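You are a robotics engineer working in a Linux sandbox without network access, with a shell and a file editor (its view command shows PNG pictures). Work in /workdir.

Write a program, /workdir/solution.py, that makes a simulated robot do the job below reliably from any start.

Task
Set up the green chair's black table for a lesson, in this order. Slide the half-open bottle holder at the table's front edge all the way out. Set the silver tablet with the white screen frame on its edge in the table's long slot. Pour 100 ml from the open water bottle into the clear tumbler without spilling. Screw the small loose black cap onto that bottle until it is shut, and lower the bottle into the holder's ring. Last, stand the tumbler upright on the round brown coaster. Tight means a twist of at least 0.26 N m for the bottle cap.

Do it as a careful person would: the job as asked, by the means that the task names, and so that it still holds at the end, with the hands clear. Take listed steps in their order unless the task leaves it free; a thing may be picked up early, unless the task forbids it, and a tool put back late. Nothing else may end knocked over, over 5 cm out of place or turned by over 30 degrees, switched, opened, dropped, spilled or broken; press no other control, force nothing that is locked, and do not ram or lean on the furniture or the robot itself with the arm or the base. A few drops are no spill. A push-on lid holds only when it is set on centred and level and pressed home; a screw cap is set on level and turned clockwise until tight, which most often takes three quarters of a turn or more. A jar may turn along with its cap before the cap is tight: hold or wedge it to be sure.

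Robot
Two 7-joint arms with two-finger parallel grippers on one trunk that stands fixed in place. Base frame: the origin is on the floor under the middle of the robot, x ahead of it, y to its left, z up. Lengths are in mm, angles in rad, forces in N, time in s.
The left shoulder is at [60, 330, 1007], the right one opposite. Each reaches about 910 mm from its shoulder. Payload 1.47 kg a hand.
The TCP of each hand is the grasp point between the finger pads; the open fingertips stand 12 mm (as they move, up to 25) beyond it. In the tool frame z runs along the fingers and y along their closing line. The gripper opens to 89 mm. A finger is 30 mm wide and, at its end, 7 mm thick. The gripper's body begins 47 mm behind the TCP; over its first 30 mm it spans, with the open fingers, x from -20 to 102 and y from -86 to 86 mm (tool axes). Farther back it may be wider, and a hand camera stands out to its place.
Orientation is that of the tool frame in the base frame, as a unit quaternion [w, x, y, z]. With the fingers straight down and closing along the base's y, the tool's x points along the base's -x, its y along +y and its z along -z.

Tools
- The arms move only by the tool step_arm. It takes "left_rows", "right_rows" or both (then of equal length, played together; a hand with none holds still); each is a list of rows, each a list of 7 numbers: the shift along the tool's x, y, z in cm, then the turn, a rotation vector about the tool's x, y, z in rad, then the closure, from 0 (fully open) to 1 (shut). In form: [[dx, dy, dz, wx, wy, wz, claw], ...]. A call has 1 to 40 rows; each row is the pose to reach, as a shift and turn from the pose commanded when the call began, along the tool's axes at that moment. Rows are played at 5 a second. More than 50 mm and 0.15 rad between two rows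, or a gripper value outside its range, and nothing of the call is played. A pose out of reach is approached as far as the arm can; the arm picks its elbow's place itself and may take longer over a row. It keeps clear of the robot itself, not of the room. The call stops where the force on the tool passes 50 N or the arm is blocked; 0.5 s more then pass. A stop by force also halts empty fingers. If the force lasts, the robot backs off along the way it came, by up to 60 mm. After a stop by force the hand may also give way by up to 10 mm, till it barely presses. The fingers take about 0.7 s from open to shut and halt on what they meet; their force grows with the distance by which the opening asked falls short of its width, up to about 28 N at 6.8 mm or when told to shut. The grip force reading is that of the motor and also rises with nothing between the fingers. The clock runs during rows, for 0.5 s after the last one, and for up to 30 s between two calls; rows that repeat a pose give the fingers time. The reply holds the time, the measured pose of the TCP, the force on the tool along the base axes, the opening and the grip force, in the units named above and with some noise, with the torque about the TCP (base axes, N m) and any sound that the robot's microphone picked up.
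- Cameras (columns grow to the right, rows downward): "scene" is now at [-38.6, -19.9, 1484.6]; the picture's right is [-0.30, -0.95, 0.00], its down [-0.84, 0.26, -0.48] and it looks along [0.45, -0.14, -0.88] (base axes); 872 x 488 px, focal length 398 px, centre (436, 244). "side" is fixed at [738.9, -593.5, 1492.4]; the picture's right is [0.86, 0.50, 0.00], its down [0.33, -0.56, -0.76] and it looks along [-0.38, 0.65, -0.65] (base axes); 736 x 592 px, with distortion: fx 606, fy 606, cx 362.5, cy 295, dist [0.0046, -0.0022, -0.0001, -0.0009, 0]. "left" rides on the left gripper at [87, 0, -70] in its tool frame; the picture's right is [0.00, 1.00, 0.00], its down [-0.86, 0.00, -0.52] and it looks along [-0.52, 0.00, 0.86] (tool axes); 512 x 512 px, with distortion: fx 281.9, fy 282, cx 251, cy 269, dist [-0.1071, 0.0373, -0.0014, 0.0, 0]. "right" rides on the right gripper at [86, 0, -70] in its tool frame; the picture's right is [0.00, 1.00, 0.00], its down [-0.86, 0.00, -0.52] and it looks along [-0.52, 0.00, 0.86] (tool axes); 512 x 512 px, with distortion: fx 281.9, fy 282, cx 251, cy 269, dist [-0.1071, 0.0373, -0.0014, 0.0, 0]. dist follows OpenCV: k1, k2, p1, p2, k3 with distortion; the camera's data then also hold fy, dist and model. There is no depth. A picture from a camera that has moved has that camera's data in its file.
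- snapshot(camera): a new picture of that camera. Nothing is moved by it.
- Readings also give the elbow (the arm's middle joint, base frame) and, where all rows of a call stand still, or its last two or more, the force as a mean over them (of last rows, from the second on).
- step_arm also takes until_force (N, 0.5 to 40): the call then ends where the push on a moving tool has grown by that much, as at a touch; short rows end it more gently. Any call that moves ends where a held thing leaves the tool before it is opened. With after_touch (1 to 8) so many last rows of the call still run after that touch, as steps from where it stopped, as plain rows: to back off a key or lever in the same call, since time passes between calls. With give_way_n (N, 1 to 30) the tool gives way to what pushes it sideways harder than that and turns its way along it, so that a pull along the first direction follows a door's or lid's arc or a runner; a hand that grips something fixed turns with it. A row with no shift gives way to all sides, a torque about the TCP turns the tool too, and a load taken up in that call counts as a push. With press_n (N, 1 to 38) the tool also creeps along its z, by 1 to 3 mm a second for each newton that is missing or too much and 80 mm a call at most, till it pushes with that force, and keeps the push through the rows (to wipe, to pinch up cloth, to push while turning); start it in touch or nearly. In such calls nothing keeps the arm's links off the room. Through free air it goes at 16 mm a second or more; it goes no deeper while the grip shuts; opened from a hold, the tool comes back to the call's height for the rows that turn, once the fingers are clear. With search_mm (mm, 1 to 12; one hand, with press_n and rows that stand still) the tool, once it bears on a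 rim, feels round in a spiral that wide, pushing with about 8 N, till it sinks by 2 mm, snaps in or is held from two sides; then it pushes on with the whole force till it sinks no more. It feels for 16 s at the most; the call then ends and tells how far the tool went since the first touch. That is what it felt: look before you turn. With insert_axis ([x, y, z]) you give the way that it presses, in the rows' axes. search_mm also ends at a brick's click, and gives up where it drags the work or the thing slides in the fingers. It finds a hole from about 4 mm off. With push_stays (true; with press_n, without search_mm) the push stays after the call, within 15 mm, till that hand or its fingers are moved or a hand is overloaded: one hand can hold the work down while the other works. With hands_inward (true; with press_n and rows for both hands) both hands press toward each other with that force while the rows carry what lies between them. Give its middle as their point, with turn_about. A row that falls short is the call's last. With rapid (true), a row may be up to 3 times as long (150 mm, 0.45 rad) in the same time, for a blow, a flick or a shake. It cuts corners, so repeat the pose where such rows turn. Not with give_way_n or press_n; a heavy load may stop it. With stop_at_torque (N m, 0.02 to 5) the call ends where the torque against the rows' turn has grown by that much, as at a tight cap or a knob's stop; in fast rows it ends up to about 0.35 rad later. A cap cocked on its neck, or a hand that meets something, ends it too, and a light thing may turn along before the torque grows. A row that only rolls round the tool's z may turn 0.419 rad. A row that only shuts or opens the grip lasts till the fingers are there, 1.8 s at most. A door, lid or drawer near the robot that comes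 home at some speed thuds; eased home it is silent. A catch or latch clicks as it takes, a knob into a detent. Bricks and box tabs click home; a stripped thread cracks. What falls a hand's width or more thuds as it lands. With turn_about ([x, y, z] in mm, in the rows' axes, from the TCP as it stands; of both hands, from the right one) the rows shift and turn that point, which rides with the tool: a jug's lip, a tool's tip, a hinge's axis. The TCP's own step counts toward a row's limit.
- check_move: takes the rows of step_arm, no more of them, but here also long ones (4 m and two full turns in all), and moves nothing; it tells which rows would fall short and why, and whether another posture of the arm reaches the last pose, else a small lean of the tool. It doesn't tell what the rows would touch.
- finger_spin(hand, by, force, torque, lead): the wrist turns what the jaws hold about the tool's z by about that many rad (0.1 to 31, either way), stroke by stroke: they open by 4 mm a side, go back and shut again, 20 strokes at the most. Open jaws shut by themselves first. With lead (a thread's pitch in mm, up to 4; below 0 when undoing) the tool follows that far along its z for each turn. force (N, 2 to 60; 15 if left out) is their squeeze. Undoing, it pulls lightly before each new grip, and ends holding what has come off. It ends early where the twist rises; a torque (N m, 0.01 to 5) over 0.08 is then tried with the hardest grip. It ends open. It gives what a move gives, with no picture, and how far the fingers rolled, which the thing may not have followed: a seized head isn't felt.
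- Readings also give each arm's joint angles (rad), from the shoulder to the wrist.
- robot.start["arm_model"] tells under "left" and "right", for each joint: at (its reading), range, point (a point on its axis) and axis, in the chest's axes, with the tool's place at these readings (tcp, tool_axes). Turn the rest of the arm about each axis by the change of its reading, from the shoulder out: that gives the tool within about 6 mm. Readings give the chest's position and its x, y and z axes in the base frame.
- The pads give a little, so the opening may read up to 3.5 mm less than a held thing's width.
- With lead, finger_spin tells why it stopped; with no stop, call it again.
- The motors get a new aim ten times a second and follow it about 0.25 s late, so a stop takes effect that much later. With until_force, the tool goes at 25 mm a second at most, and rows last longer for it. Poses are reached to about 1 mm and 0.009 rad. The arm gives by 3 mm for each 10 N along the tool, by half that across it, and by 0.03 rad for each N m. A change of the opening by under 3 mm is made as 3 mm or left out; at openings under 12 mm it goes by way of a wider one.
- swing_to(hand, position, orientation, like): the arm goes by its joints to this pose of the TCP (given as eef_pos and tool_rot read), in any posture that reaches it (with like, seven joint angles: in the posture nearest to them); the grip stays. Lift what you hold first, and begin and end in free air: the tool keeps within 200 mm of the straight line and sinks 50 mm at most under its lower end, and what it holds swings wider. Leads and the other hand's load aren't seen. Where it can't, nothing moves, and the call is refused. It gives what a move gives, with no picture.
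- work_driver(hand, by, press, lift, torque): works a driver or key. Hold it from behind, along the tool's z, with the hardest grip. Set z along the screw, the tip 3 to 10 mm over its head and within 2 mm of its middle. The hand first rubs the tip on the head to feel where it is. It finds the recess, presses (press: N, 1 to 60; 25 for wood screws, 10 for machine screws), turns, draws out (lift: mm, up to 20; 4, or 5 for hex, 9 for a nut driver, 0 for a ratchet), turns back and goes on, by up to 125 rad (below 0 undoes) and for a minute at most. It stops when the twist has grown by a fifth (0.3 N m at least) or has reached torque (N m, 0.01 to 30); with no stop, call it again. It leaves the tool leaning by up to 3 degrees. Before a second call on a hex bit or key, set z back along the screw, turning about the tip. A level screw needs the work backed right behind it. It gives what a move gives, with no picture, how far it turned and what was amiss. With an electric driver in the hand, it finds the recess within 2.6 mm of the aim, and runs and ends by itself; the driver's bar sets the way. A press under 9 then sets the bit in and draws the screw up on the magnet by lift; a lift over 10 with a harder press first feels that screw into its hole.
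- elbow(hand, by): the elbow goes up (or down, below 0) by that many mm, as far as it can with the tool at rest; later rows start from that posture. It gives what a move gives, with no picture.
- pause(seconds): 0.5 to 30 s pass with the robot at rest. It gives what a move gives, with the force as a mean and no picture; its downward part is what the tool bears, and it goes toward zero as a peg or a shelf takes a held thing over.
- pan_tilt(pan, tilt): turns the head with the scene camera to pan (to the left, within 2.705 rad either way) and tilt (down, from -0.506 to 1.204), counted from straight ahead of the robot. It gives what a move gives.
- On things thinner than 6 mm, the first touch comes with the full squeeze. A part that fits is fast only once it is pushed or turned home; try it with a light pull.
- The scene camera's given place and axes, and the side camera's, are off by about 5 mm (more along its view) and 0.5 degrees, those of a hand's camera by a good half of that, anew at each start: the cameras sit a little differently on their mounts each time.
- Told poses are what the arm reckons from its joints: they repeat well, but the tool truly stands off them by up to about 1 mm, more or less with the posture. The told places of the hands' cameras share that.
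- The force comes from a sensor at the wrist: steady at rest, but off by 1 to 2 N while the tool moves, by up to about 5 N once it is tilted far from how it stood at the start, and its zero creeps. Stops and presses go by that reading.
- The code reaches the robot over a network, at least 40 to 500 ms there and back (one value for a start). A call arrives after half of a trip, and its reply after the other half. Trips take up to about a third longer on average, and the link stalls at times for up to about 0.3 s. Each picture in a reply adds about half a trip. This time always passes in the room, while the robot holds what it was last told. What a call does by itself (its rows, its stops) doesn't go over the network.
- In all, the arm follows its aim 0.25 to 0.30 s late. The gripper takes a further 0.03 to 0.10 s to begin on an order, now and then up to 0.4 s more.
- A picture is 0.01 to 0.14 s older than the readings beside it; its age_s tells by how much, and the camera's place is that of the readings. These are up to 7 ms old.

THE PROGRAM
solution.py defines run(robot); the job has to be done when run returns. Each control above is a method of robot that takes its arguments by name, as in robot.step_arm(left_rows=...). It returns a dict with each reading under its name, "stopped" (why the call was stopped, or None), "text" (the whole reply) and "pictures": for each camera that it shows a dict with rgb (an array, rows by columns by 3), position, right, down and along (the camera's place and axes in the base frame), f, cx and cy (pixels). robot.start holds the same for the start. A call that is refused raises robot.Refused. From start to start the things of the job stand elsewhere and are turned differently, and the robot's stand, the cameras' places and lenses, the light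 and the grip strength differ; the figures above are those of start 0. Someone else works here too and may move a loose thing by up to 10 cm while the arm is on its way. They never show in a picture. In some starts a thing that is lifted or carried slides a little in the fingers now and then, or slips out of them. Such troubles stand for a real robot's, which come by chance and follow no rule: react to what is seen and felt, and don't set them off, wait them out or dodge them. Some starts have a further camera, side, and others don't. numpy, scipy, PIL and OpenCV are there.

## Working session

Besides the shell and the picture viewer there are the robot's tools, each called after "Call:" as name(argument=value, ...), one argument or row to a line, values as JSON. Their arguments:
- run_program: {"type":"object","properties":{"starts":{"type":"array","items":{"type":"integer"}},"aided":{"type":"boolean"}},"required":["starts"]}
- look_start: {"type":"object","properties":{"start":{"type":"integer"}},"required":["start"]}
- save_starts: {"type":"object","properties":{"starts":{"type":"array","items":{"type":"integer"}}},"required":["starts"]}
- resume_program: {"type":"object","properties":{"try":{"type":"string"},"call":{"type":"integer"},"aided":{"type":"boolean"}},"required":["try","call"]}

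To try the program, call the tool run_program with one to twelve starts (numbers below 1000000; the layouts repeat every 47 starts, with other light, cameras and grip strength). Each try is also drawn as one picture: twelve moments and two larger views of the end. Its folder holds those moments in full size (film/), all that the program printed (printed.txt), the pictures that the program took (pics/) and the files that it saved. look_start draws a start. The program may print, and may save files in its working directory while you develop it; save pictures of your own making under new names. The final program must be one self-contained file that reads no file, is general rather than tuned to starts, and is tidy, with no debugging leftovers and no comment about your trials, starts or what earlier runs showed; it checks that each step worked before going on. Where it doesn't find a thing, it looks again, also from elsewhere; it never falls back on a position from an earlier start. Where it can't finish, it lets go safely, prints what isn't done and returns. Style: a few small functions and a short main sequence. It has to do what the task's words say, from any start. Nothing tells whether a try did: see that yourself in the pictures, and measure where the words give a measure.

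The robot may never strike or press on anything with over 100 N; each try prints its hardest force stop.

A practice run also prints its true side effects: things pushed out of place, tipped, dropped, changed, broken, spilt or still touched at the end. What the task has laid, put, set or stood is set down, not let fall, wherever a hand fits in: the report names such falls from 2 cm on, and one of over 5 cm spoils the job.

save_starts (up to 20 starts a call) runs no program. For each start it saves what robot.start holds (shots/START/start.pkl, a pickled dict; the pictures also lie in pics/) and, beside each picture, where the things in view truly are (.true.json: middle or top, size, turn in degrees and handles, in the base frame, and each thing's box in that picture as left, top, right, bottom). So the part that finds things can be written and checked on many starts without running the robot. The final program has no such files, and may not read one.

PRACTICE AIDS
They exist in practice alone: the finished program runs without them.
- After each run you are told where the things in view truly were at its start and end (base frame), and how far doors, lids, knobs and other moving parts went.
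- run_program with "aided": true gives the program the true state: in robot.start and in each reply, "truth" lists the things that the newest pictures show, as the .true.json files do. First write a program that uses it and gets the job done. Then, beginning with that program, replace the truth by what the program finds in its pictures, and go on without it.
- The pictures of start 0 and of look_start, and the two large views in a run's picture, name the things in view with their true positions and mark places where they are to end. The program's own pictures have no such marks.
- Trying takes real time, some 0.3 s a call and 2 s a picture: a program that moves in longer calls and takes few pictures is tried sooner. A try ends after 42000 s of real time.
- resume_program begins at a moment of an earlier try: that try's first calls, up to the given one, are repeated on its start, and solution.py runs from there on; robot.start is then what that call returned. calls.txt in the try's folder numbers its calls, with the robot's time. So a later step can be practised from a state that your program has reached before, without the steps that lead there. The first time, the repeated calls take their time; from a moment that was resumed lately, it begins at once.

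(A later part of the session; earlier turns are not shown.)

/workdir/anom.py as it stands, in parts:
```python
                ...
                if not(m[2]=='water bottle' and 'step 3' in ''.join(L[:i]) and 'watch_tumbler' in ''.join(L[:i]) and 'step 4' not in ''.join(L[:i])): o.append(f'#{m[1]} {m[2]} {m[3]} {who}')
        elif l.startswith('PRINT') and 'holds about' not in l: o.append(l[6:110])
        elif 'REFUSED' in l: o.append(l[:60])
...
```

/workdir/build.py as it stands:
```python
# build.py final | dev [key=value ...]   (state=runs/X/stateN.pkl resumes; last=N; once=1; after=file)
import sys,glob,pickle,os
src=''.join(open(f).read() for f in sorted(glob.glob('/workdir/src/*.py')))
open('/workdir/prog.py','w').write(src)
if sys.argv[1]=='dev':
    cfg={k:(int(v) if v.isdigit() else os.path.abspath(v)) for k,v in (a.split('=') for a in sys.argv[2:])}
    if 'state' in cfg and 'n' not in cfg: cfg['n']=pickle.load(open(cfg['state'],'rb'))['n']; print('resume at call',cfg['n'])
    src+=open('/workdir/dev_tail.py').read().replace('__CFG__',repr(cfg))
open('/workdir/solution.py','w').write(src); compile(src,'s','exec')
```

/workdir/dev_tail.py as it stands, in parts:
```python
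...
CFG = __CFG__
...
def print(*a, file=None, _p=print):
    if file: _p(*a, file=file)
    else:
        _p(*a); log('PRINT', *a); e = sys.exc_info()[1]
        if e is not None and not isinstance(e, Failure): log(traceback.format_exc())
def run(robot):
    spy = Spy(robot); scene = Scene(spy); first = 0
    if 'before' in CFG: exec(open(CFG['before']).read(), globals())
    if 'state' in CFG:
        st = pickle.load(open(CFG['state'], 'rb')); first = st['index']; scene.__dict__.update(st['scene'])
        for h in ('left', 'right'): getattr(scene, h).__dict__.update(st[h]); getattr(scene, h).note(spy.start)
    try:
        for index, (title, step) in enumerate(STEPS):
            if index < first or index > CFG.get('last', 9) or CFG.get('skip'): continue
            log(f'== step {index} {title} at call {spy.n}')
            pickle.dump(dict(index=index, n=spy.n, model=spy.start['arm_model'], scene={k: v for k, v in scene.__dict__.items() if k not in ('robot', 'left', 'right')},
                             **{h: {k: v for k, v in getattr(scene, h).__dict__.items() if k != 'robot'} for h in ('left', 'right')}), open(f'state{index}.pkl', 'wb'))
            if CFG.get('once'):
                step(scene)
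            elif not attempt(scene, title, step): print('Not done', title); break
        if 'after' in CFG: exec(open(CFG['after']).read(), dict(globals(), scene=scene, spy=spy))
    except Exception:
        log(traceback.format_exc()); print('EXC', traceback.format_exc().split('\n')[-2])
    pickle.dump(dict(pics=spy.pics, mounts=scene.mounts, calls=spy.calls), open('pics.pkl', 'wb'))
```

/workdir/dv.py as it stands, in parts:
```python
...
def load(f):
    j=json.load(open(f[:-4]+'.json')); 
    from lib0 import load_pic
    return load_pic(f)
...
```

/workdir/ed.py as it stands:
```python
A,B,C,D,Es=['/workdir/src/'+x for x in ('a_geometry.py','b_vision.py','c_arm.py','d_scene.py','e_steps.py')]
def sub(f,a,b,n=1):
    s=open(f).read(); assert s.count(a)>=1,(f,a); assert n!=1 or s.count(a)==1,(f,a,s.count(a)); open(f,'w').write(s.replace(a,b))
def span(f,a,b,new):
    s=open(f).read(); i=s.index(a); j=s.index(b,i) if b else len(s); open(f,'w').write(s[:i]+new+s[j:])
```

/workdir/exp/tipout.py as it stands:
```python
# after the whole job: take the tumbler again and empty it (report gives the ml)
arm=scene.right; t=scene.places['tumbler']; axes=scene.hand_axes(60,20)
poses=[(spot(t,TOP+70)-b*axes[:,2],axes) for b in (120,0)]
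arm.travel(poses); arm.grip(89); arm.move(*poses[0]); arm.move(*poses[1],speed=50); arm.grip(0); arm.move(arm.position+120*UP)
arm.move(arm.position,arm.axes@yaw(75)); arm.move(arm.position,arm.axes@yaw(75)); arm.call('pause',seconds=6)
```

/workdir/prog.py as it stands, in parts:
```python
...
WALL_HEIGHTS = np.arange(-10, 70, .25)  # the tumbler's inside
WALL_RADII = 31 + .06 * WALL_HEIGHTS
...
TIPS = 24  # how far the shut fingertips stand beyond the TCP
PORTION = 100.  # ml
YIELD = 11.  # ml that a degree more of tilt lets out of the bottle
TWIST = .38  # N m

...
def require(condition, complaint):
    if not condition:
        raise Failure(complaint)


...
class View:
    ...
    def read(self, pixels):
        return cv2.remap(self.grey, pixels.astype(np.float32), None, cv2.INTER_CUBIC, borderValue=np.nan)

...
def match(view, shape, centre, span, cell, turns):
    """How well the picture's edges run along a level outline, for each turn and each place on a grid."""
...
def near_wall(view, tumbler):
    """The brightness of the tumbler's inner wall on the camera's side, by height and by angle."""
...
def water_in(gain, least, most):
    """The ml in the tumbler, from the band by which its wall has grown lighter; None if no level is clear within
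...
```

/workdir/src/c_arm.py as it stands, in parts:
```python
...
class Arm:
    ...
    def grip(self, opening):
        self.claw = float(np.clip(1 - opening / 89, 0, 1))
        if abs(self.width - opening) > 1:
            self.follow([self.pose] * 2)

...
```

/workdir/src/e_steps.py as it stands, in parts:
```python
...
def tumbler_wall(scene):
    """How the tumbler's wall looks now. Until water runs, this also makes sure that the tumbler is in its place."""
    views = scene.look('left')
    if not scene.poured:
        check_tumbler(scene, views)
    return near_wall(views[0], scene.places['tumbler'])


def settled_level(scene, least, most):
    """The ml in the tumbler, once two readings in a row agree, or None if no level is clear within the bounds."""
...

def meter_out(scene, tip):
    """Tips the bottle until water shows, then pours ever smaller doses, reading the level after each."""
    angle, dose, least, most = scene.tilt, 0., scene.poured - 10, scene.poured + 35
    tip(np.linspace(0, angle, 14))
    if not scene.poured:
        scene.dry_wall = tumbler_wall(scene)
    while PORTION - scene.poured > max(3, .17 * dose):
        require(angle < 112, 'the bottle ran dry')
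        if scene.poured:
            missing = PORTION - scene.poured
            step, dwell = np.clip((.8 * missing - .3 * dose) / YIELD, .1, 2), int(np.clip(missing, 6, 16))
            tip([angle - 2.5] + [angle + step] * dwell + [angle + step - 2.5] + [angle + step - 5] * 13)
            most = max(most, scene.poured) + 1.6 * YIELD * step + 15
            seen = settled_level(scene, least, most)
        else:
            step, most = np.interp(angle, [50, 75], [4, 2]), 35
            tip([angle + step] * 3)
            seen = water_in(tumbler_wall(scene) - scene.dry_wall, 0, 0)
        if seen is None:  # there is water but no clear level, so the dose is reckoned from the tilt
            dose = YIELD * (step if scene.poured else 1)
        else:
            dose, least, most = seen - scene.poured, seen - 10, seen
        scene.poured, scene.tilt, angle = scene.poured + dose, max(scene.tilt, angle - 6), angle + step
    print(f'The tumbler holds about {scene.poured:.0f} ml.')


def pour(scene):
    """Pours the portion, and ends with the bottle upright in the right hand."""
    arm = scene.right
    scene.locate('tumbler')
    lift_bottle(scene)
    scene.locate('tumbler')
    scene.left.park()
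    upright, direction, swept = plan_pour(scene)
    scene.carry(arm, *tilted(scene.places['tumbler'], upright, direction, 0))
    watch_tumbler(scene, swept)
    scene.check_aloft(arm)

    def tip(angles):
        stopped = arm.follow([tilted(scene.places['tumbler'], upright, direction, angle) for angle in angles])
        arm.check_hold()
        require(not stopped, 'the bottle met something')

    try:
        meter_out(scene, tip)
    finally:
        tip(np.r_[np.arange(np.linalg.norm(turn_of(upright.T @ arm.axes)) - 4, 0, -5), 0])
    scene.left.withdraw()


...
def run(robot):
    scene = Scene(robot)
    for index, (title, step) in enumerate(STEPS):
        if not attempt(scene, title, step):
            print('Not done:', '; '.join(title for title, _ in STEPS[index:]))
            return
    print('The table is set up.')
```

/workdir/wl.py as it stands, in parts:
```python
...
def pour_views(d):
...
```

```bash
cd /workdir && cat > doses.py <<'E'
import glob,re,pickle,numpy as np
from prog import *
out=[]; nfree=0
for d in sorted(glob.glob('runs/03[6-9]_*')+glob.glob('runs/040_*')):
    try: L=open(d+'/log.txt').read().split('\n')
    except OSError: continue
    W=[re.match(r'  water (\S+) at (\S+) steps.*#(\d+) bounds (\S+) (\S+) free (\S+)',l) for l in L if l.startswith('  water')]
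    W=[w for w in W if w]
    if not W: continue
    for w in W:
        a,b=(None if x=='None' else float(x) for x in (w[1],w[6]))
        if w[5]!='0' and (a is None)!=(b is None) or a and b and abs(a-b)>2: print('  differs',d[5:],w[0][2:])
    C=pickle.load(open(d+'/pics.pkl','rb'))['calls']; seq=[]
    first=int(W[0][3]); 
    # tilt history
    prev=None; hist=[]
    for c in C:
        if c['name']=='step_arm' and 'right_rows' in c['kw'] and first-30<c['n']<=int(W[-1][3]) and prev is not None:
            A0=Rotation.from_quat(np.roll(prev['right_tool_rot'],-1)).as_matrix()
            hist.append((c['n'],[A0@cv2.Rodrigues(np.array(r[3:6]))[0] for r in c['kw']['right_rows']],A0,prev['time'],c['time']))
        prev=c
    i0=[i for i,h in enumerate(hist) if len(h[1])==14]
    if not i0: i0=[0]
    hist=hist[i0[-1]:] if hist[i0[-1]][0]<first else hist[i0[0]:]
    up=hist[0][2]; rec=[]
    if len(hist[0][1])!=14: continue
    for n,As,_,t0,t1 in hist:
        r=[float(w[1]) for w in W if n<int(w[3])<=n+12 and w[1]!='None' and not any(n<h[0]<int(w[3]) for h in hist)]
        rec.append(([np.degrees(np.arccos((A@up.T)[2,2])) for A in As],np.mean(r[-2:]) if r else None))
    out.append((d[5:],rec)); k=[i for i,r in enumerate(rec) if len(r[0])>14]
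    print(d[5:],f'{rec[k[0]-1][0][0]:.0f}:',' '.join(f'{max(a):.1f}/{len(a)-15}>{r and round(r)}' for a,r in rec[k[0]:]))
pickle.dump(out,open('doses.pkl','wb'))
E
python doses.py
```

```text
Traceback (most recent call last):
  File "/workdir/doses.py", line 19, in <module>
    A0=Rotation.from_quat(np.roll(prev['right_tool_rot'],-1)).as_matrix()
                                  ~~~~^^^^^^^^^^^^^^^^^^
KeyError: 'right_tool_rot'
```

```bash
cd /workdir && sed -i "s/^        prev=c$/        if 'right_tool_rot' in c: prev=c/" doses.py && python doses.py
```

```text
037_start117 83: 84.5/16>54 86.5/16>81 87.2/16>96 87.3/16>108
037_start119 82: 84.2/16>66 85.2/16>88 85.4/16>96 85.5/16>100
037_start156 80: 82.4/16>33 84.4/16>66 86.1/16>89 86.2/16>96 86.4/16>101
037_start201 82: 84.5/16>58 86.3/16>85 86.8/16>99
037_start204 82: 84.4/16>63 85.7/16>84 86.4/16>99
038_start112 80: 82.1/16>37 84.1/16>66 85.8/16>94
038_start236 81: 82.8/16>39 84.8/16>63 86.8/16>88 87.0/11>99
038_start237 83: 84.5/16>66 85.5/16>89 85.7/11>92 86.2/8>99
038_start238 80: 82.4/16>38 84.4/16>64 86.3/16>94 86.4/6>99
038_start239 79: 80.5/16>25 82.5/16>43 84.5/16>74 85.6/16>88 86.2/13>99
038_start244 82: 84.1/16>59 85.7/16>85 86.1/15>95 86.2/6>99
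038_start246 80: 82.4/16>34 84.4/16>67 86.0/16>91 86.1/9>93 86.6/7>97 86.7/6>102
038_start247 82: 84.4/16>None 86.4/16>90 86.5/10>98
038_start252 82: 84.5/16>62 85.9/16>86 86.3/14>97
039_start237 82: 84.3/16>62 85.8/16>None 76.7/2>None 0.2/-11>None 0.2/-10>None 0.1/-14>None 0.1/-8>None 0.1/-14>None 0.1/-14>None 0.2/3>None 0.1/-13>None 0.1/-9>None 0.1/-5>None 0.2/-13>None 0.2/-4>None 0.1/-9>None 0.4/-9>None 0.1/-13>None 0.1/-9>None 0.1/-10>None 0.2/-13>None 0.1/-14>None 0.1/-14>None 0.2/-14>None 0.1/-8>None 0.4/-14>None 0.1/-14>None 0.2/-9>None 0.2/-13>None 76.3/-1>None 78.3/16>88 78.6/12>86 79.5/12>87 80.4/12>87 81.5/12>87 82.3/12>84 83.6/16>85 84.7/15>87 85.6/13>92 86.0/7>95 86.3/6>99
  differs 039_start241 water None at 0.0 steps 7@8 -3 #436 bounds 83 117 free 195.78810346866186
039_start241 82: 84.2/16>65 85.3/16>None 76.1/2>None 0.2/-11>None 0.2/-3>None 0.3/-14>None 0.2/-7>None 0.2/-9>None 0.6/-14>None 0.2/-14>None 0.3/-14>None 0.2/-14>None 0.6/3>None 0.6/-13>None 0.5/-9>None 0.7/-5>None 0.2/-13>None 0.2/-4>None 0.6/-8>None 0.2/-9>None 0.4/-13>None 0.3/-9>None 0.3/-10>None 0.2/-13>None 0.3/-14>None 0.3/-14>None 0.2/-14>None 0.2/-7>None 0.2/-9>None 0.4/-14>None 0.2/-14>None 0.5/-14>None 0.2/-14>None 0.3/-10>None 0.3/-13>None 76.2/-1>None 78.2/16>76 79.6/16>80 80.9/16>77 82.6/16>80 83.9/16>83 85.2/16>92 85.4/7>94 85.9/7>None
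039_start244 82: 84.4/16>62 85.8/16>None 76.5/2>None 0.2/-11>None 0.4/-4>None 0.3/-14>None 0.4/-9>None 0.4/-14>None 0.4/-14>None 0.4/-14>None 0.4/-14>None 0.4/4>None 0.4/-13>None 0.4/-9>None 0.4/-5>None 0.2/-13>None 0.2/-4>None 0.3/-8>None 0.6/-9>None 0.4/-13>None 0.4/-9>None 0.4/-10>None 0.4/-13>None 0.3/-14>None 0.3/-14>None 0.3/-14>None 0.3/-7>None 0.2/-9>None 0.5/-9>None 0.5/-13>None 76.4/-1>None 78.4/16>80 79.3/16>79 80.9/16>79 82.4/16>81 83.7/16>80 85.3/16>91 85.6/8>93 86.1/7>98
039_start245 81: 82.7/16>29 84.7/16>62 86.6/16>None 77.7/2>None 0.2/-11>None 0.7/-4>None 0.5/-14>None 0.7/-7>None 0.7/-12>None 1.0/-14>None 0.7/-14>None 0.5/-14>None 0.7/-14>None 0.9/4>None 0.9/-13>None 1.0/-9>None 1.0/-5>None 0.5/-13>None 0.5/-4>None 0.3/-9>None 0.4/-9>None 0.3/-13>None 0.4/-9>None 0.4/-10>None 0.3/-13>None 0.4/-14>None 0.4/-14>None 0.4/-14>None 0.4/-7>None 0.3/-9>None 0.4/-9>None 0.3/-13>None 76.7/-1>None 78.7/16>89 78.8/11>90 79.5/10>90 80.2/10>89 81.1/11>89 81.9/11>90 82.5/9>90 83.2/9>89 84.1/11>90 84.8/10>90 85.5/9>93 85.9/6>94 86.4/6>98
040_start262 80: 82.5/16>43 84.5/16>75 85.4/16>93 85.5/7>100
040_start263 80: 82.4/16>43 84.4/16>70 86.0/16>88 86.3/12>101
040_start264 82: 84.4/16>58 86.2/16>86 86.4/13>95 86.5/6>99
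040_start265 81: 82.5/16>38 84.5/16>60 86.5/16>87 86.7/12>98
040_start267 80: 82.2/16>44 84.2/16>66 86.2/16>95 86.3/6>99
040_start268 82: 84.4/16>61 85.9/16>83 86.6/16>103
040_start269 82: 84.5/16>53 86.5/16>88 86.6/12>92 87.1/8>99
040_start270 83: 84.6/16>59 86.3/16>89 86.4/10>96 86.5/6>99
040_start271 82: 84.2/16>61 85.7/16>86 86.1/14>94 86.2/6>101
040_start272 82: 84.3/16>61 85.7/16>79 86.8/16>99
040_start273 83: 84.6/16>58 86.3/16>86 86.5/14>95 86.6/6>101
040_start274 82: 84.4/16>63 85.5/16>82 86.4/16>100
```

```bash
cd /workdir && cat > flow.py <<'E'
import pickle,numpy as np
from scipy.optimize import least_squares
D=[(n,r) for n,r in pickle.load(open('doses.pkl','rb')) if not n.startswith('039')]
def play(angles,st,P,th0,extra=.7,slip=None):
    Y,a,p,c=P; th,V=st; dt=.05; seq=np.r_[np.interp(np.arange(1,4*len(angles)+1)/4,np.arange(len(angles)+1),np.r_[th,angles]),[angles[-1]]*int(extra/dt)]
    for i,t in enumerate(seq):
        th+=(t-th)*dt/.2; x=th+(slip[1] if slip and i>=slip[0] else 0)-th0; e=Y*x+c*x*abs(x)-V
        if e>0: V+=min(e,dt*a*(e/20)**p)
    return th,V
def sim(rec,P,th0):
    st=(0,0); o=[]
    for A,r in rec:
        if max(A)>70: st=play(A,st,P,th0)
        else: st=(A[-1],0)
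        if r: o.append(st[1]-r)
    return o
if __name__=='__main__':
    f=lambda x:np.concatenate([sim(r,[*x[:3],0],t) for (n,r),t in zip(D,x[3:])])
    s=least_squares(f,np.r_[11,8,1.5,[77]*len(D)],loss='soft_l1',f_scale=2,x_scale='jac'); np.set_printoptions(precision=2,suppress=True,linewidth=200)
    print(s.x[:3],s.x[3:],'rms',np.std(f(s.x))); print(f(s.x).round())
E
python flow.py
```

```text
[13.59  4.13  1.45] [78.71 77.37 78.13 78.32 77.9  77.54 78.49 77.68 77.82 77.61 77.87 77.98 78.05 77.96 77.21 77.61 78.2  78.33 77.52 78.01 78.55 78.08 77.81 78.18 78.29 77.84] rms 1.8266825780822973
[-1.  2.  1. -3. -0. -2.  1.  1.  2. -3. -3.  1.  2. -1.  1. -0. -1.  1.  0.  2.  0. -4. -3.  1.  3. -1.  0. -3.  2.  0.  1.  2. -1. -2. -4.  2. -3.  2.  0. -1. -1.  1.  0.  4. -2. -3.  1.  2. -0.
  0. -0.  0.  0. -0.  4.  0. -0. -3. -2. -1.  4.  0.  1.  0.  0. -1. -3.  2.  1. -1. -3.  2. -0.  0. -0.  3. -3.  2. -3.  1. -0.  3. -1. -0. -1.  0. -0.  2. -2. -4.  2.  0.  1. -0.  1. -2. -1.  2.
 -1.]
```

```bash
cd /workdir && cat > policy.py <<'E'
import numpy as np
from flow import play
def trial(pol,rng,slip,Y=13.6,th0=78,a=4.13):
    P=[Y,a,1.45,0]; th0=th0+rng.uniform(-1,1); angle=42.; st=(42,0); n=0
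    while st[1]<rng.uniform(1.5,12):
        angle+=np.interp(angle,[50,75],[4,2]); st=play([angle]*3,st,P,th0)
    S=dict(angle=angle,poured=11.,dose=11.,n=0); when=rng.integers(0,pol.count) if slip else 99; off=0
    while not pol.done(S) and n<40:
        rows=pol(S); P[1]=a*rng.normal(1,.1); sl=None
        if n==when: sl=(rng.integers(0,4*len(rows)) * (rng.random()<.5),slip)
        st=play(rows,st,P,th0-off,2.5,sl)
        if n==when: off=slip
        seen=st[1]+rng.normal(0,.8) if st[1]>18 else S['poured']+pol.guess
        S['dose'],S['poured']=seen-S['poured'],seen; n+=1
    return st[1],n
class Old:
    count=4; guess=22
    def done(s,S): return 100-S['poured']<=max(3,.17*S['dose'])
    def __call__(s,S):
        m=100-S['poured']; step,dw=np.clip((.8*m-.3*S['dose'])/11,.1,2),int(np.clip(m,6,16)); a=S['angle']; S['angle']+=step
        return [a-2.5]+[a+step]*dw+[a+step-2.5]+[a+step-5]*13
class New:
    guess=10
    def __init__(s,dw,W,fr,keep,gain,count,back=8,tol=2.5): s.__dict__.update(locals())
    def done(s,S): return 100-S['poured']<=s.tol
    def __call__(s,S):
        m=100-S['poured']; want=min(s.W,s.fr*m+1.5); step=np.clip((want-s.keep*S['dose'])/s.gain,-4,2); a=S['angle']=S['angle']+step
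        return [a-s.back/2]+[a]*s.dw+[a-s.back/2]+[a-s.back]*12
if __name__=='__main__':
  for name,pol in [('old',Old()),('dw6',New(6,14,.5,.6,5,9)),('dw6b',New(6,14,.6,.55,6,9)),('dw4',New(4,12,.5,.65,4,10)),('dw4b',New(4,12,.6,.6,5,10)),('dw8',New(8,16,.5,.5,6.5,8)),('dw3',New(3,10,.6,.7,4,11))]:
    rng=np.random.default_rng(0); o=name
    for kw in (dict(slip=0),dict(slip=3.5),dict(slip=-3),dict(slip=0,Y=6,th0=60,a=10),dict(slip=0,a=8)):
        r=np.array([trial(pol,rng,**kw) for _ in range(150)]); v=r[:,0]
        o+=f' | {v.mean():.0f} {v.min():.0f}..{v.max():.0f} >110:{(v>110).mean():.2f} n{r[:,1].mean():.0f}'
    print(o)
E
python policy.py
```

```text
old | 99 95..102 >110:0.00 n4 | 111 87..138 >110:0.56 n3 | 98 94..102 >110:0.00 n7 | 98 96..100 >110:0.00 n10 | 98 96..101 >110:0.00 n5
dw6 | 100 96..103 >110:0.00 n7 | 104 96..123 >110:0.23 n6 | 99 96..104 >110:0.00 n8 | 99 96..102 >110:0.00 n11 | 99 96..104 >110:0.00 n7
dw6b | 101 96..105 >110:0.00 n7 | 105 97..124 >110:0.23 n6 | 100 97..106 >110:0.00 n8 | 99 96..102 >110:0.00 n11 | 100 97..104 >110:0.00 n7
dw4 | 100 97..104 >110:0.00 n8 | 103 97..119 >110:0.16 n7 | 100 97..104 >110:0.00 n10 | 99 97..102 >110:0.00 n12 | 100 96..104 >110:0.00 n8
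dw4b | 101 96..105 >110:0.00 n8 | 103 97..122 >110:0.13 n7 | 100 96..105 >110:0.00 n10 | 99 96..102 >110:0.00 n12 | 100 97..103 >110:0.00 n8
dw8 | 100 96..104 >110:0.00 n6 | 106 97..125 >110:0.27 n5 | 100 96..103 >110:0.00 n8 | 99 96..101 >110:0.00 n10 | 99 96..104 >110:0.00 n7
dw3 | 100 97..105 >110:0.00 n11 | 102 96..118 >110:0.11 n9 | 100 96..104 >110:0.00 n12 | 99 96..103 >110:0.00 n14 | 100 97..105 >110:0.00 n10
```

```bash
cd /workdir && grep -h "bounds 0 0" runs/03[6-9]_*/log.txt runs/040_*/log.txt | awk '{printf "%s,%s>%.0f; ", $6,$7,$NF}'; echo; grep -h "^  water [0-9]" runs/03[6-8]_*/log.txt runs/040_*/log.txt | awk '{split($6,a,"@"); r=-$7/a[1]; if (r<.36) printf "%s %s %s; ", $2,$6,$7}'
```

```text
18@5,-3>0; 17@8,-3>18; 13@6,-3>39; 8@6,-2>19; 13@7,-3>22; 14@4,-2>0; 8@4,-4>40; 11@5,-2>0; 5@8,-1>0; 11@8,-2>22; 5@10,-5>21; 6@11,-3>0; 13@8,-3>0; 11@8,-4>30; 14@10,-2>0; 14@4,-2>0; 13@9,-4>134; 11@8,-2>0; 12@6,-4>175; 7@7,-2>22; 12@7,-2>0; 5@15,-3>58; 10@8,-2>0; 14@5,-3>32; 15@6,-3>19; 10@7,-2>0; 18@7,-2>0; 18@7,-4>39; 16@9,-3>18; 19@8,-3>0; 15@8,-4>166; 15@8,-3>0; 
55.8 18@6 -6; 99.6 17@5 -6; 30.5 18@4 -5; 33.7 15@4 -4; 32.9 17@4 -5; 66.3 16@4 -5; 65.5 15@4 -5; 37.0 14@5 -4; 66.5 15@5 -4; 93.7 14@6 -5; 95.3 14@5 -5; 57.5 10@6 -3; 55.8 12@6 -4; 100.6 12@6 -4; 37.2 16@6 -4; 38.0 15@6 -5; 59.0 14@8 -4; 62.3 14@8 -4; 59.0 13@8 -4; 84.4 13@8 -4; 85.0 15@8 -5; 33.3 17@7 -5; 34.1 16@7 -5; 79.3 16@6 -5; 91.6 18@7 -6; 90.8 17@7 -6; 94.3 18@7 -6; 97.7 16@7 -5; 96.8 15@7 -5; 102.0 17@7 -5; 103.0 15@7 -5; 90.2 12@10 -3; 89.4 11@11 -3; 38.7 16@5 -4; 36.3 15@6 -5; 53.7 21@7 -5; 52.9 19@8 -5; 87.5 19@8 -6; 87.5 19@8 -6; 91.8 20@8 -7; 98.7 19@8 -6; 98.6 20@7 -6; 60.9 16@10 -5; 60.9 17@10 -6; 99.0 20@8 -7; 99.0 21@8 -7; 62.4 14@9 -5; 99.2 14@9 -5; 
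```

```bash
cd /workdir && cat > gains.py <<'E'
import pickle,glob,sys
from wl import *
G={}
for d in sorted(sum((glob.glob(f'runs/{r}_*') for r in sys.argv[1:]),[])):
    try: V,t,s=pour_views(d)
    except Exception as e: continue
    if len(V)<12: continue
    dry=near_wall(V[1],t); G[d[5:]]=[(v.name,near_wall(v,t)-dry) for v in V[2:]]
pickle.dump(G,open('gains.pkl','wb')); print(len(G))
E
python gains.py 037 038 040 041 && python - <<'E'
import pickle,cv2,numpy as np
from prog import *
G=pickle.load(open('gains.pkl','rb')); rows=[]
for k in ['037_start201','038_start237','038_start247','040_start271','041_start329','041_start337']:
    if k not in G: print('no',k); continue
    g=[x for x in G[k] if water_in(x[1],0,0)!=0]; g=[g[0]]+g[1::2][:5]; ims=[]
    for n,x in g:
        i=cv2.resize(np.clip((x[20:270][::-1]+5)*8,0,255).astype(np.uint8),(170,200)); w=water_in(x,0,300); cv2.putText(i,f'{k[-3:]} {w and round(w)}',(2,12),0,.45,255,1); ims.append(np.pad(i,2))
    while len(ims)<6: ims.append(ims[0]*0)
    rows.append(np.hstack(ims))
cv2.imwrite('v/a.png',np.vstack(rows))
E
```

```text
39
```

View /workdir/v/a.png

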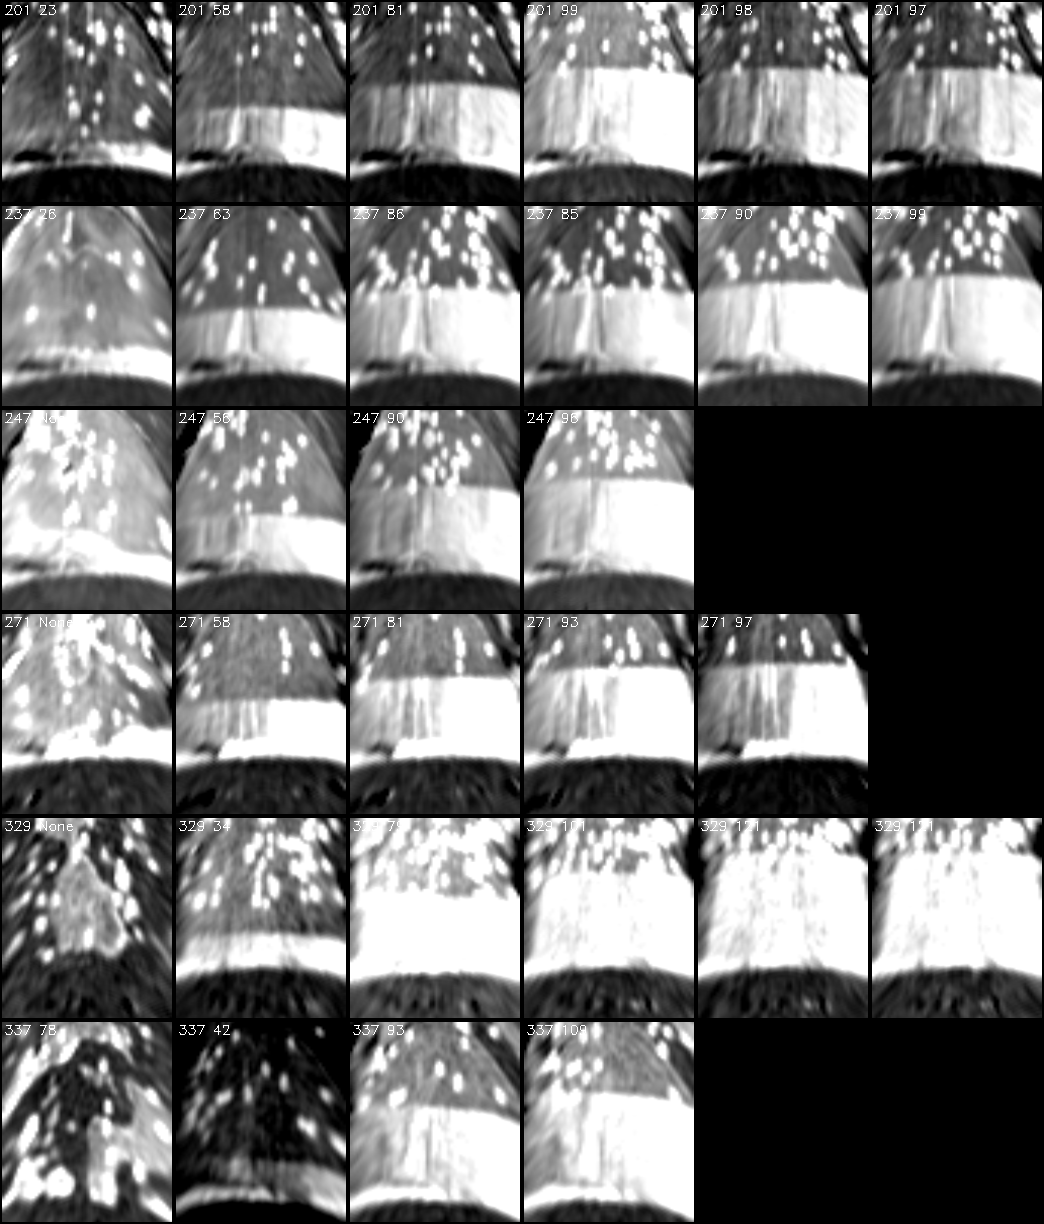

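```bash
cd /workdir && cat > rd.py <<'E'
import pickle,cv2,numpy as np
from prog import *
G=pickle.load(open('gains.pkl','rb'))
def read(gain,k,agg,lag):
    raw=np.median(gain[8:]-gain[:-8],1); heights=WALL_HEIGHTS[4:-4]; floor=np.argmax(raw*(heights<18))
    g=cv2.morphologyEx(gain.astype(np.float32),cv2.MORPH_OPEN,np.ones((1,k))) if k>1 else gain
    step=agg(g[lag:]-g[:-lag],1); step=np.pad(step,(lag-8)//2)
    vol=np.cumsum(np.pi*WALL_RADII[4:-4]**2*.25/1000); vol-=vol[floor]
    drop=-step*(vol>18)*(vol<160); i=drop.argmax(); second=(drop*(abs(vol-vol[i])>12)).max()
    return vol[i],drop[i],second,raw[floor]
for k,agg,lag in [(1,np.median,8),(9,np.median,8),(13,np.median,8),(13,np.mean,8),(17,np.mean,8),(13,np.median,12),(13,np.mean,12),(21,np.mean,12)]:
    R=[];F=[]
    for n,g in G.items():
        g=[x for x in g if water_in(x[1],0,0)!=0]
        if not g: continue
        F.append(read(g[0][1],k,agg,lag)[1])
        R+=[(*read(x,k,agg,lag),water_in(x,0,300) or 0) for _,x in g[1:]]
    R=np.array(R); ratio=R[:,2]/R[:,1]; d=R[:,0]-R[:,4]
    print(k,agg.__name__,lag,len(R),'drop min/5%/med',np.percentile(R[:,1],[0,5,50]).round(1),'ratio max/95/med',np.percentile(ratio,[100,95,50]).round(2),'second max',R[:,2].max().round(1),'shift',np.median(d).round(1),(abs(d)>4).sum(),'first-pic',np.sort(F)[-5:].round(1))
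E
python rd.py
```

```text
1 median 8 317 drop min/5%/med [3.4 5.6 9.3] ratio max/95/med [0.94 0.55 0.15] second max 5.4 shift 0.0 1 first-pic [ 5.1  5.3  6.3  6.6 11.3]
9 median 8 317 drop min/5%/med [4.  5.4 9.4] ratio max/95/med [0.98 0.51 0.19] second max 5.0 shift 0.0 10 first-pic [ 5.7  5.8  7.   7.  11.2]
13 median 8 317 drop min/5%/med [3.5 5.5 9.6] ratio max/95/med [0.95 0.59 0.21] second max 6.2 shift 0.0 12 first-pic [ 6.3  6.3  6.4  7.9 11.2]
13 mean 8 317 drop min/5%/med [3.4 5.1 8.6] ratio max/95/med [0.94 0.59 0.25] second max 5.9 shift 0.0 6 first-pic [5.5 5.5 6.  6.9 9.9]
17 mean 8 317 drop min/5%/med [3.4 5.  8.5] ratio max/95/med [1.   0.73 0.28] second max 5.4 shift 0.0 8 first-pic [5.8 6.2 6.8 8.5 9.9]
13 median 12 317 drop min/5%/med [ 4.3  7.5 12.7] ratio max/95/med [0.94 0.56 0.19] second max 8.6 shift 0.0 14 first-pic [ 8.   8.1 10.2 10.8 13.8]
13 mean 12 317 drop min/5%/med [ 4.9  6.8 11.4] ratio max/95/med [0.98 0.56 0.25] second max 6.7 shift 0.0 9 first-pic [ 6.9  7.   8.   8.4 12.9]
21 mean 12 317 drop min/5%/med [ 4.6  6.7 11.2] ratio max/95/med [0.97 0.67 0.27] second max 7.5 shift 0.0 10 first-pic [ 7.3  7.3  7.5  8.5 13.2]
```

```bash
cd /workdir && cat >> rd.py <<'E'
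for n,g in G.items():
    g=[x for x in g if water_in(x[1],0,0)!=0]
    r=[(m,*read(x,1,np.median,8)) for m,x in g[1:]]
    if any(x[3]/x[2]>.6 for x in r): print(n,' '.join(f'{x[0]}:{x[1]:.0f}({x[2]:.0f}/{x[3]:.0f})' for x in r))
E
python rd.py | tail -n +9; python wl.py 041_start337 | cut -c1-30; python - <<'E'
import cv2,numpy as np
from wl import *
V,t,s=pour_views('runs/041_start337'); ims=[]
for v in [V[1]]+V[-9:]:
    i=cv2.imread(f'runs/041_start337/pics/{v.name}_left.png')[90:400,130:400]
    i=(255*(i/255.)**.7).astype(np.uint8); cv2.putText(i,v.name,(4,14),0,.5,(0,255,255),1); ims.append(i)
cv2.imwrite('v/a.png',np.vstack([np.hstack(ims[i:i+5]) for i in range(0,10,5)]))
E
```

```text
037_start156 216:18(6/5) 218:18(6/5) 220:18(6/5) 223:61(4/3) 225:61(3/3) 227:80(6/3) 229:81(6/3) 232:89(5/3) 234:89(6/3) 236:94(7/3) 238:95(7/4)
038_start112 178:38(7/3) 180:35(8/3) 182:65(6/3) 184:67(5/3) 187:91(7/4) 189:92(6/2)
038_start239 176:24(6/2) 179:25(7/2) 181:44(6/1) 183:42(7/1) 185:43(7/2) 188:70(7/2) 190:69(7/1) 192:88(6/3) 194:86(7/4) 196:85(7/4) 199:97(6/4) 201:96(8/5)
041_start334 185:18(9/3) 187:18(9/2) 189:41(10/3) 191:41(10/3) 194:60(7/5) 196:57(7/4) 198:87(12/4) 200:87(11/3) 203:94(12/3) 205:94(11/3) 207:100(13/5) 209:100(13/5)
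[680.   95.8   0. ] 0.36651200
284 78.2 [5 6 4 0 -1 -1 0 0 1 
286 42.0 [13 8 1 -3 -6 -3 0 0 
288 41.2 [16 11 2 -3 -7 -4 -1 
291 92.9 [17 11 3 -2 -6 -2 -1 
293 94.6 [17 10 3 -3 -6 -3 0 1
295 109.2 [17 11 4 -3 -6 -3 0 
297 110.7 [16 11 4 -3 -6 -2 0 
```

View /workdir/v/a.png

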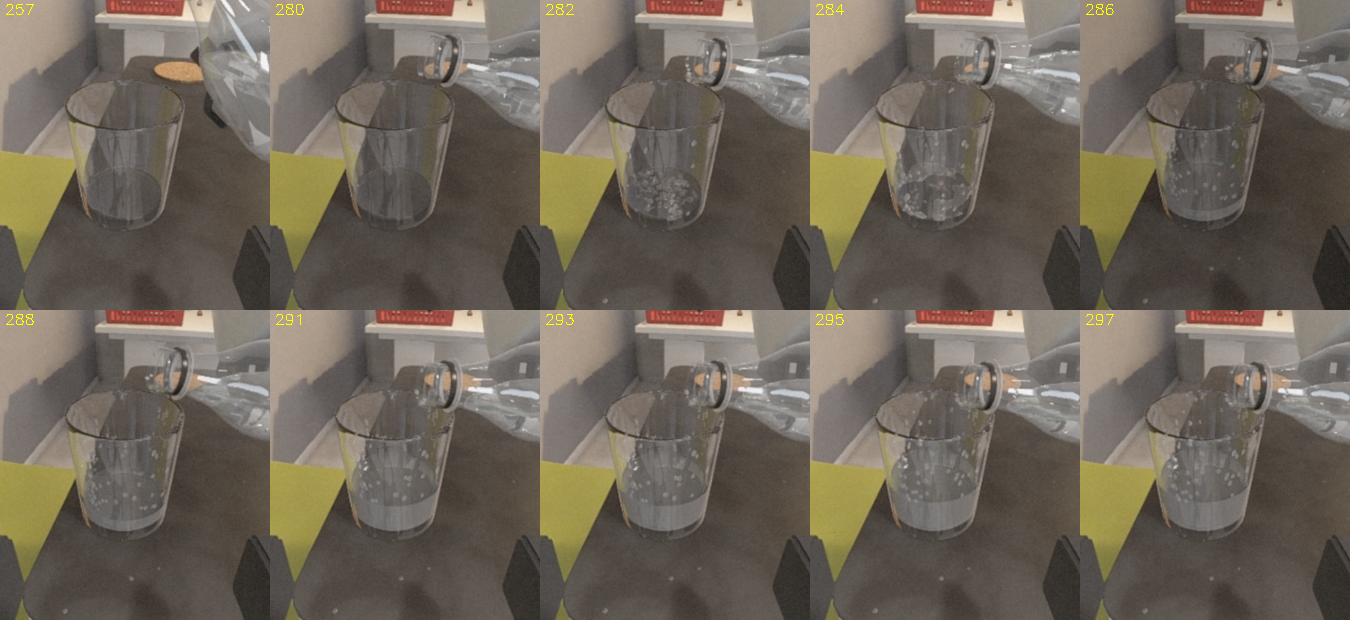

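```bash
cd /workdir && python - <<'E'
from ed import *
sub(A,"""PORTION = 100.  # ml
YIELD = 11.  # ml that a degree more of tilt lets out of the bottle
""","""PORTION, LARGEST_DOSE = 100., 12.  # ml
FADE, YIELD = .65, 4.  # a dose is that share of the one before it, plus so many ml for each degree more of tilt
""")
span(Es,"def meter_out","def pour(",'''def first_flow(scene, tip):
    """Tips the bottle step by step until water shows in the tumbler, and returns that angle."""
    angle, scene.dry_wall = scene.tilt, tumbler_wall(scene)
    while water_in(tumbler_wall(scene) - scene.dry_wall, 0, 0) == 0:
        require(angle < 112, 'the bottle is empty')
        angle += np.interp(angle, [50, 75], [4, 2])
        tip([angle] * 3)
    scene.poured = LARGEST_DOSE
    return angle


def meter_out(scene, tip):
    """Pours in doses, reading the level after each. They are brief, so that little runs if the bottle shifts in the grip."""
    tip(np.linspace(0, scene.tilt, 14))
    angle, dose = (scene.tilt, 0.) if scene.poured else (first_flow(scene, tip), LARGEST_DOSE)
    least = scene.poured - 10
    while scene.poured < PORTION - 2.5:
        require(angle < 112, 'the bottle ran dry')
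        wanted = min(LARGEST_DOSE, (PORTION - scene.poured) / 2 + 1.5)
        angle += np.clip((wanted - FADE * dose) / YIELD, -4, 2)
        tip(angle - np.array([3.5] + [0] * 4 + [3.5] + [7] * 12))
        seen = settled_level(scene, least, scene.poured + 45)
        dose, least = (seen - scene.poured, seen - 10) if seen else (wanted, least)  # no clear level: as reckoned
        scene.poured, scene.tilt = scene.poured + dose, angle - 7


''')
sub(Es,"""    print('The table is set up.')""","""    if scene.poured > 1.1 * PORTION:
        print(f'Not done as asked: the tumbler holds about {scene.poured:.0f} ml. All else is set up.')
    else:
        print(f'The table is set up, with about {scene.poured:.0f} ml in the tumbler.')""")
sub(Es,"Pours in doses, reading the level after each. They are brief, so that little runs if the bottle shifts in the grip.","Pours in doses and reads the level after each. They are brief, in case the bottle shifts in the grip.")
sub('dev_tail.py',"        if 'after' in CFG:","        print('poured', round(scene.poured))\n        if 'after' in CFG:")
sub('anom.py',"'holds about' not in l","'holds about' not in l and 'poured' not in l")
E
grep -n "YIELD\|FADE" src/*.py; python build.py dev after=exp/tipout.py
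```

```text
src/a_geometry.py:29:FADE, YIELD = .65, 4.  # a dose is that share of the one before it, plus so many ml for each degree more of tilt
src/e_steps.py:315:        angle += np.clip((wanted - FADE * dose) / YIELD, -4, 2)
```

```bash
cd /workdir && python - <<'E'
from ed import *
sub(Es,"""        dose, least = (seen - scene.poured, seen - 10) if seen else (wanted, least)  # no clear level: as reckoned
""","""        dose, least = (wanted, least) if seen is None else (seen - scene.poured, seen - 10)
""")
E
python build.py dev after=exp/tipout.py; sed -n '/^def tumbler_wall/,/^def pour/p' src/e_steps.py
```

```text
def tumbler_wall(scene):
    """How the tumbler's wall looks now. Until water runs, this also makes sure that the tumbler is in its place."""
    views = scene.look('left')
    if not scene.poured:
        check_tumbler(scene, views)
    return near_wall(views[0], scene.places['tumbler'])


def settled_level(scene, least, most):
    """The ml in the tumbler, once two readings in a row agree, or None if no level is clear within the bounds."""
    last = np.nan
    for _ in range(6):
        seen = water_in(tumbler_wall(scene) - scene.dry_wall, least, most)
        if seen and last and abs(seen - last) < 2.5 or not seen and last == seen:
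            break
        last = seen
        scene.robot.pause(seconds=1)
    return seen


def first_flow(scene, tip):
    """Tips the bottle step by step until water shows in the tumbler, and returns that angle."""
    angle, scene.dry_wall = scene.tilt, tumbler_wall(scene)
    while water_in(tumbler_wall(scene) - scene.dry_wall, 0, 0) == 0:
        require(angle < 112, 'the bottle is empty')
        angle += np.interp(angle, [50, 75], [4, 2])
        tip([angle] * 3)
    scene.poured = LARGEST_DOSE
    return angle


def meter_out(scene, tip):
    """Pours in doses and reads the level after each. They are brief, in case the bottle shifts in the grip."""
    tip(np.linspace(0, scene.tilt, 14))
    angle, dose = (scene.tilt, 0.) if scene.poured else (first_flow(scene, tip), LARGEST_DOSE)
    least = scene.poured - 10
    while scene.poured < PORTION - 2.5:
        require(angle < 112, 'the bottle ran dry')
        wanted = min(LARGEST_DOSE, (PORTION - scene.poured) / 2 + 1.5)
        angle += np.clip((wanted - FADE * dose) / YIELD, -4, 2)
        tip(angle - np.array([3.5] + [0] * 4 + [3.5] + [7] * 12))
        seen = settled_level(scene, least, scene.poured + 45)
        dose, least = (wanted, least) if seen is None else (seen - scene.poured, seen - 10)
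        scene.poured, scene.tilt = scene.poured + dose, angle - 7


def pour(scene):
```

Call:
run_program(
  starts=[329,337,156],
  aided=true,
)

```text
start 329: the program ran to its end; ended at 742 s after 431 calls; force stops 0; side effects: glass tipped; spilled 104 ml or g; glass is still touched; something was spilt; picture: runs/042_start329/film.png
truly, at the start (base frame, mm): green chair bottle holder middle [301.0, 164.0, 759.0], slid to 60.0 (shut 0.0, open 102.0); tablet middle [452.0, -170.0, 775.0], turned -180.0 degrees; green chair tablet slot top [315.0, -85.0, 757.0], turned -89.0 degrees; water bottle middle [489.0, 46.0, 857.0], turned -97.0 degrees; tumbler middle [605.0, 143.0, 816.0], turned 125.0 degrees; green chair bottle holder ring top [276.0, 163.0, 710.0], turned -89.0 degrees; coaster middle [653.0, -83.0, 773.0], turned -95.0 degrees; green chair table middle [498.0, -21.0, 761.0], turned to -0.0 degrees (shut 0.0, open 268.0); bottle cap middle [470.0, 150.0, 777.0], turned -90.0 degrees
truly, at the end (base frame, mm): green chair bottle holder middle [259.0, 164.0, 759.0], slid to 102.0 (shut 0.0, open 102.0); tablet middle [318.0, -128.0, 826.0], turned -13.0 degrees; green chair tablet slot top [315.0, -84.0, 757.0], turned -89.0 degrees; water bottle middle [236.0, 164.0, 797.0], turned 39.0 degrees; tumbler middle [649.0, -67.0, 972.0], turned 2.0 degrees; green chair bottle holder ring top [235.0, 163.0, 710.0], turned -89.0 degrees; coaster middle [652.0, -83.0, 773.0], turned -95.0 degrees; green chair table middle [499.0, -21.0, 761.0], turned to -0.0 degrees (shut 0.0, open 268.0); silver tablet power button middle [315.0, -50.0, 894.0], slid to -0.0 (shut 0.0, open 0.0); bottle cap middle [236.0, 164.0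, 880.0], turned -114.0 degrees
truly, parts that move: green chair bottle holder slides from 0 (shut) to 102 (open) mm: 60 at the start, 60 to 102 on the way, 102 at the end; green chair table turns from 0 (shut) to 268 (open) degrees: -0 at the start, -0 to -0 on the way, -0 at the end; green chair table bracket turns from 0 (shut) to -100 (open) degrees: 0 at the start, 0 to 0.1 on the way, 0.1 at the end; green chair holder stirrup turns from -90 (shut) to 0 (open) degrees: -37.1 at the start, -37.1 to 0 on the way, -0 at the end; silver tablet power button slides from 0 (shut) to 0 (open) mm: -0 at the start, -0 to -0 on the way, -0 at the end; green chair swing arm turns from 0 (shut) to -75 (open) degrees: -0 at the start, -0.1 to -0 on the way, -0.1 at the end
Could not pour the water: the bottle has slid down.
Could not pour the water: the tumbler is no longer where it was.
poured 106

start 337: the program ran to its end; ended at 881 s after 425 calls; force stops 0; side effects: glass tipped; spilled 101 ml or g; glass is still touched; something was spilt; picture: runs/042_start337/film.png
truly, at the start (base frame, mm): green chair bottle holder middle [351.0, 114.0, 759.0], slid to 60.0 (shut 0.0, open 102.0); tablet middle [502.0, -220.0, 775.0], turned -180.0 degrees; green chair tablet slot top [364.0, -135.0, 757.0], turned -89.0 degrees; water bottle middle [559.0, -10.0, 857.0], turned -1.0 degrees; tumbler middle [435.0, 75.0, 816.0], turned -71.0 degrees; green chair bottle holder ring top [326.0, 113.0, 710.0], turned -89.0 degrees; coaster middle [639.0, -235.0, 773.0], turned 13.0 degrees; bottle cap middle [520.0, 100.0, 777.0], turned -90.0 degrees; green chair holder stirrup middle [344.0, 114.0, 724.0], turned to -37.1 degrees (shut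 -90.0, open 0.0); green chair table middle [548.0, -71.0, 761.0], turned to -0.0 degrees (shut 0.0, open 268.0)
truly, at the end (base frame, mm): green chair bottle holder middle [310.0, 104.0, 759.0], slid to 101.9 (shut 0.0, open 102.0); tablet middle [376.0, -186.0, 826.0], turned -12.0 degrees; green chair tablet slot top [371.0, -143.0, 757.0], turned -87.0 degrees; water bottle middle [283.0, 104.0, 797.0], turned 121.0 degrees; tumbler middle [643.0, -218.0, 972.0], turned -169.0 degrees; coaster middle [649.0, -235.0, 773.0], turned 24.0 degrees; green chair table middle [553.0, -75.0, 761.0], turned to -0.0 degrees (shut 0.0, open 268.0); green chair table bracket middle [648.0, 106.0, 741.0], turned to 1.2 degrees (shut 0.0, open -100.0); bottle cap middle [283.0, 104.0, 880.0], turned -120.0 degrees
truly, parts that move: green chair bottle holder slides from 0 (shut) to 102 (open) mm: 60 at the start, 60 to 102 on the way, 101.9 at the end; green chair holder stirrup turns from -90 (shut) to 0 (open) degrees: -37.1 at the start, -37.1 to 0 on the way, -0 at the end; green chair table turns from 0 (shut) to 268 (open) degrees: -0 at the start, -0 to -0 on the way, -0 at the end; green chair table bracket turns from 0 (shut) to -100 (open) degrees: 0 at the start, 0 to 1.2 on the way, 1.2 at the end; silver tablet power button slides from 0 (shut) to 0 (open) mm: -0 at the start, -0 to -0 on the way, -0 at the end; green chair swing arm turns from 0 (shut) to -75 (open) degrees: 0 at the start, 0 to 0 on the way, 0 at the end
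Could not pour the water: the right arm fell short.
Could not pour the water: the right arm fell short.
Could not pour the water: the right arm fell short.
poured 101

start 156: the program ran to its end; ended at 718 s after 362 calls; force stops 0; side effects: glass tipped; spilled 100 ml or g; glass is still touched; something was spilt; picture: runs/042_start156/film.png
truly, at the start (base frame, mm): green chair bottle holder middle [351.0, 164.0, 759.0], slid to 60.0 (shut 0.0, open 102.0); tablet middle [500.0, -170.0, 775.0], turned -179.0 degrees; green chair tablet slot top [364.0, -85.0, 757.0], turned -89.0 degrees; water bottle middle [564.0, 14.0, 857.0], turned 178.0 degrees; tumbler middle [439.0, 63.0, 816.0], turned -111.0 degrees; green chair bottle holder ring top [326.0, 164.0, 710.0], turned -89.0 degrees; coaster middle [637.0, -242.0, 773.0], turned 79.0 degrees; bottle cap middle [520.0, 150.0, 777.0], turned -90.0 degrees; green chair holder stirrup middle [344.0, 164.0, 724.0], turned to -37.1 degrees (shut -90.0, open 0.0)
truly, at the end (base frame, mm): green chair bottle holder middle [309.0, 162.0, 759.0], slid to 102.0 (shut 0.0, open 102.0); tablet middle [369.0, -130.0, 826.0], turned -13.0 degrees; green chair tablet slot top [365.0, -86.0, 757.0], turned -88.0 degrees; water bottle middle [283.0, 162.0, 797.0], turned -58.0 degrees; tumbler middle [635.0, -226.0, 972.0], turned -139.0 degrees; green chair bottle holder ring top [284.0, 161.0, 710.0], turned -88.0 degrees; coaster middle [638.0, -243.0, 773.0], turned 79.0 degrees; green chair table middle [549.0, -22.0, 761.0], turned to -0.0 degrees (shut 0.0, open 268.0); bottle cap middle [283.0, 162.0, 880.0], turned -106.0 degrees
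truly, parts that move: green chair bottle holder slides from 0 (shut) to 102 (open) mm: 60 at the start, 60 to 102 on the way, 102 at the end; green chair holder stirrup turns from -90 (shut) to 0 (open) degrees: -37.1 at the start, -37.1 to 0 on the way, -0 at the end; green chair table turns from 0 (shut) to 268 (open) degrees: -0 at the start, -0 to -0 on the way, -0 at the end; green chair table bracket turns from 0 (shut) to -100 (open) degrees: 0 at the start, 0 to 0.1 on the way, 0.1 at the end; silver tablet power button slides from 0 (shut) to 0 (open) mm: -0 at the start, -0 to -0 on the way, -0 at the end; silver tablet volume down button slides from 0 (shut) to 0 (open) mm: -0 at the start, -0 to -0 on the way, -0 at the end; silver tablet volume up button slides from 0 (shut) to 0 (open) mm: -0 at the start, -0 to -0 on the way, -0 at the end; green chair swing arm turns from 0 (shut) to -75 (open) degrees: 0.1 at the start, 0 to 0.1 on the way, 0 at the end
poured 99
```

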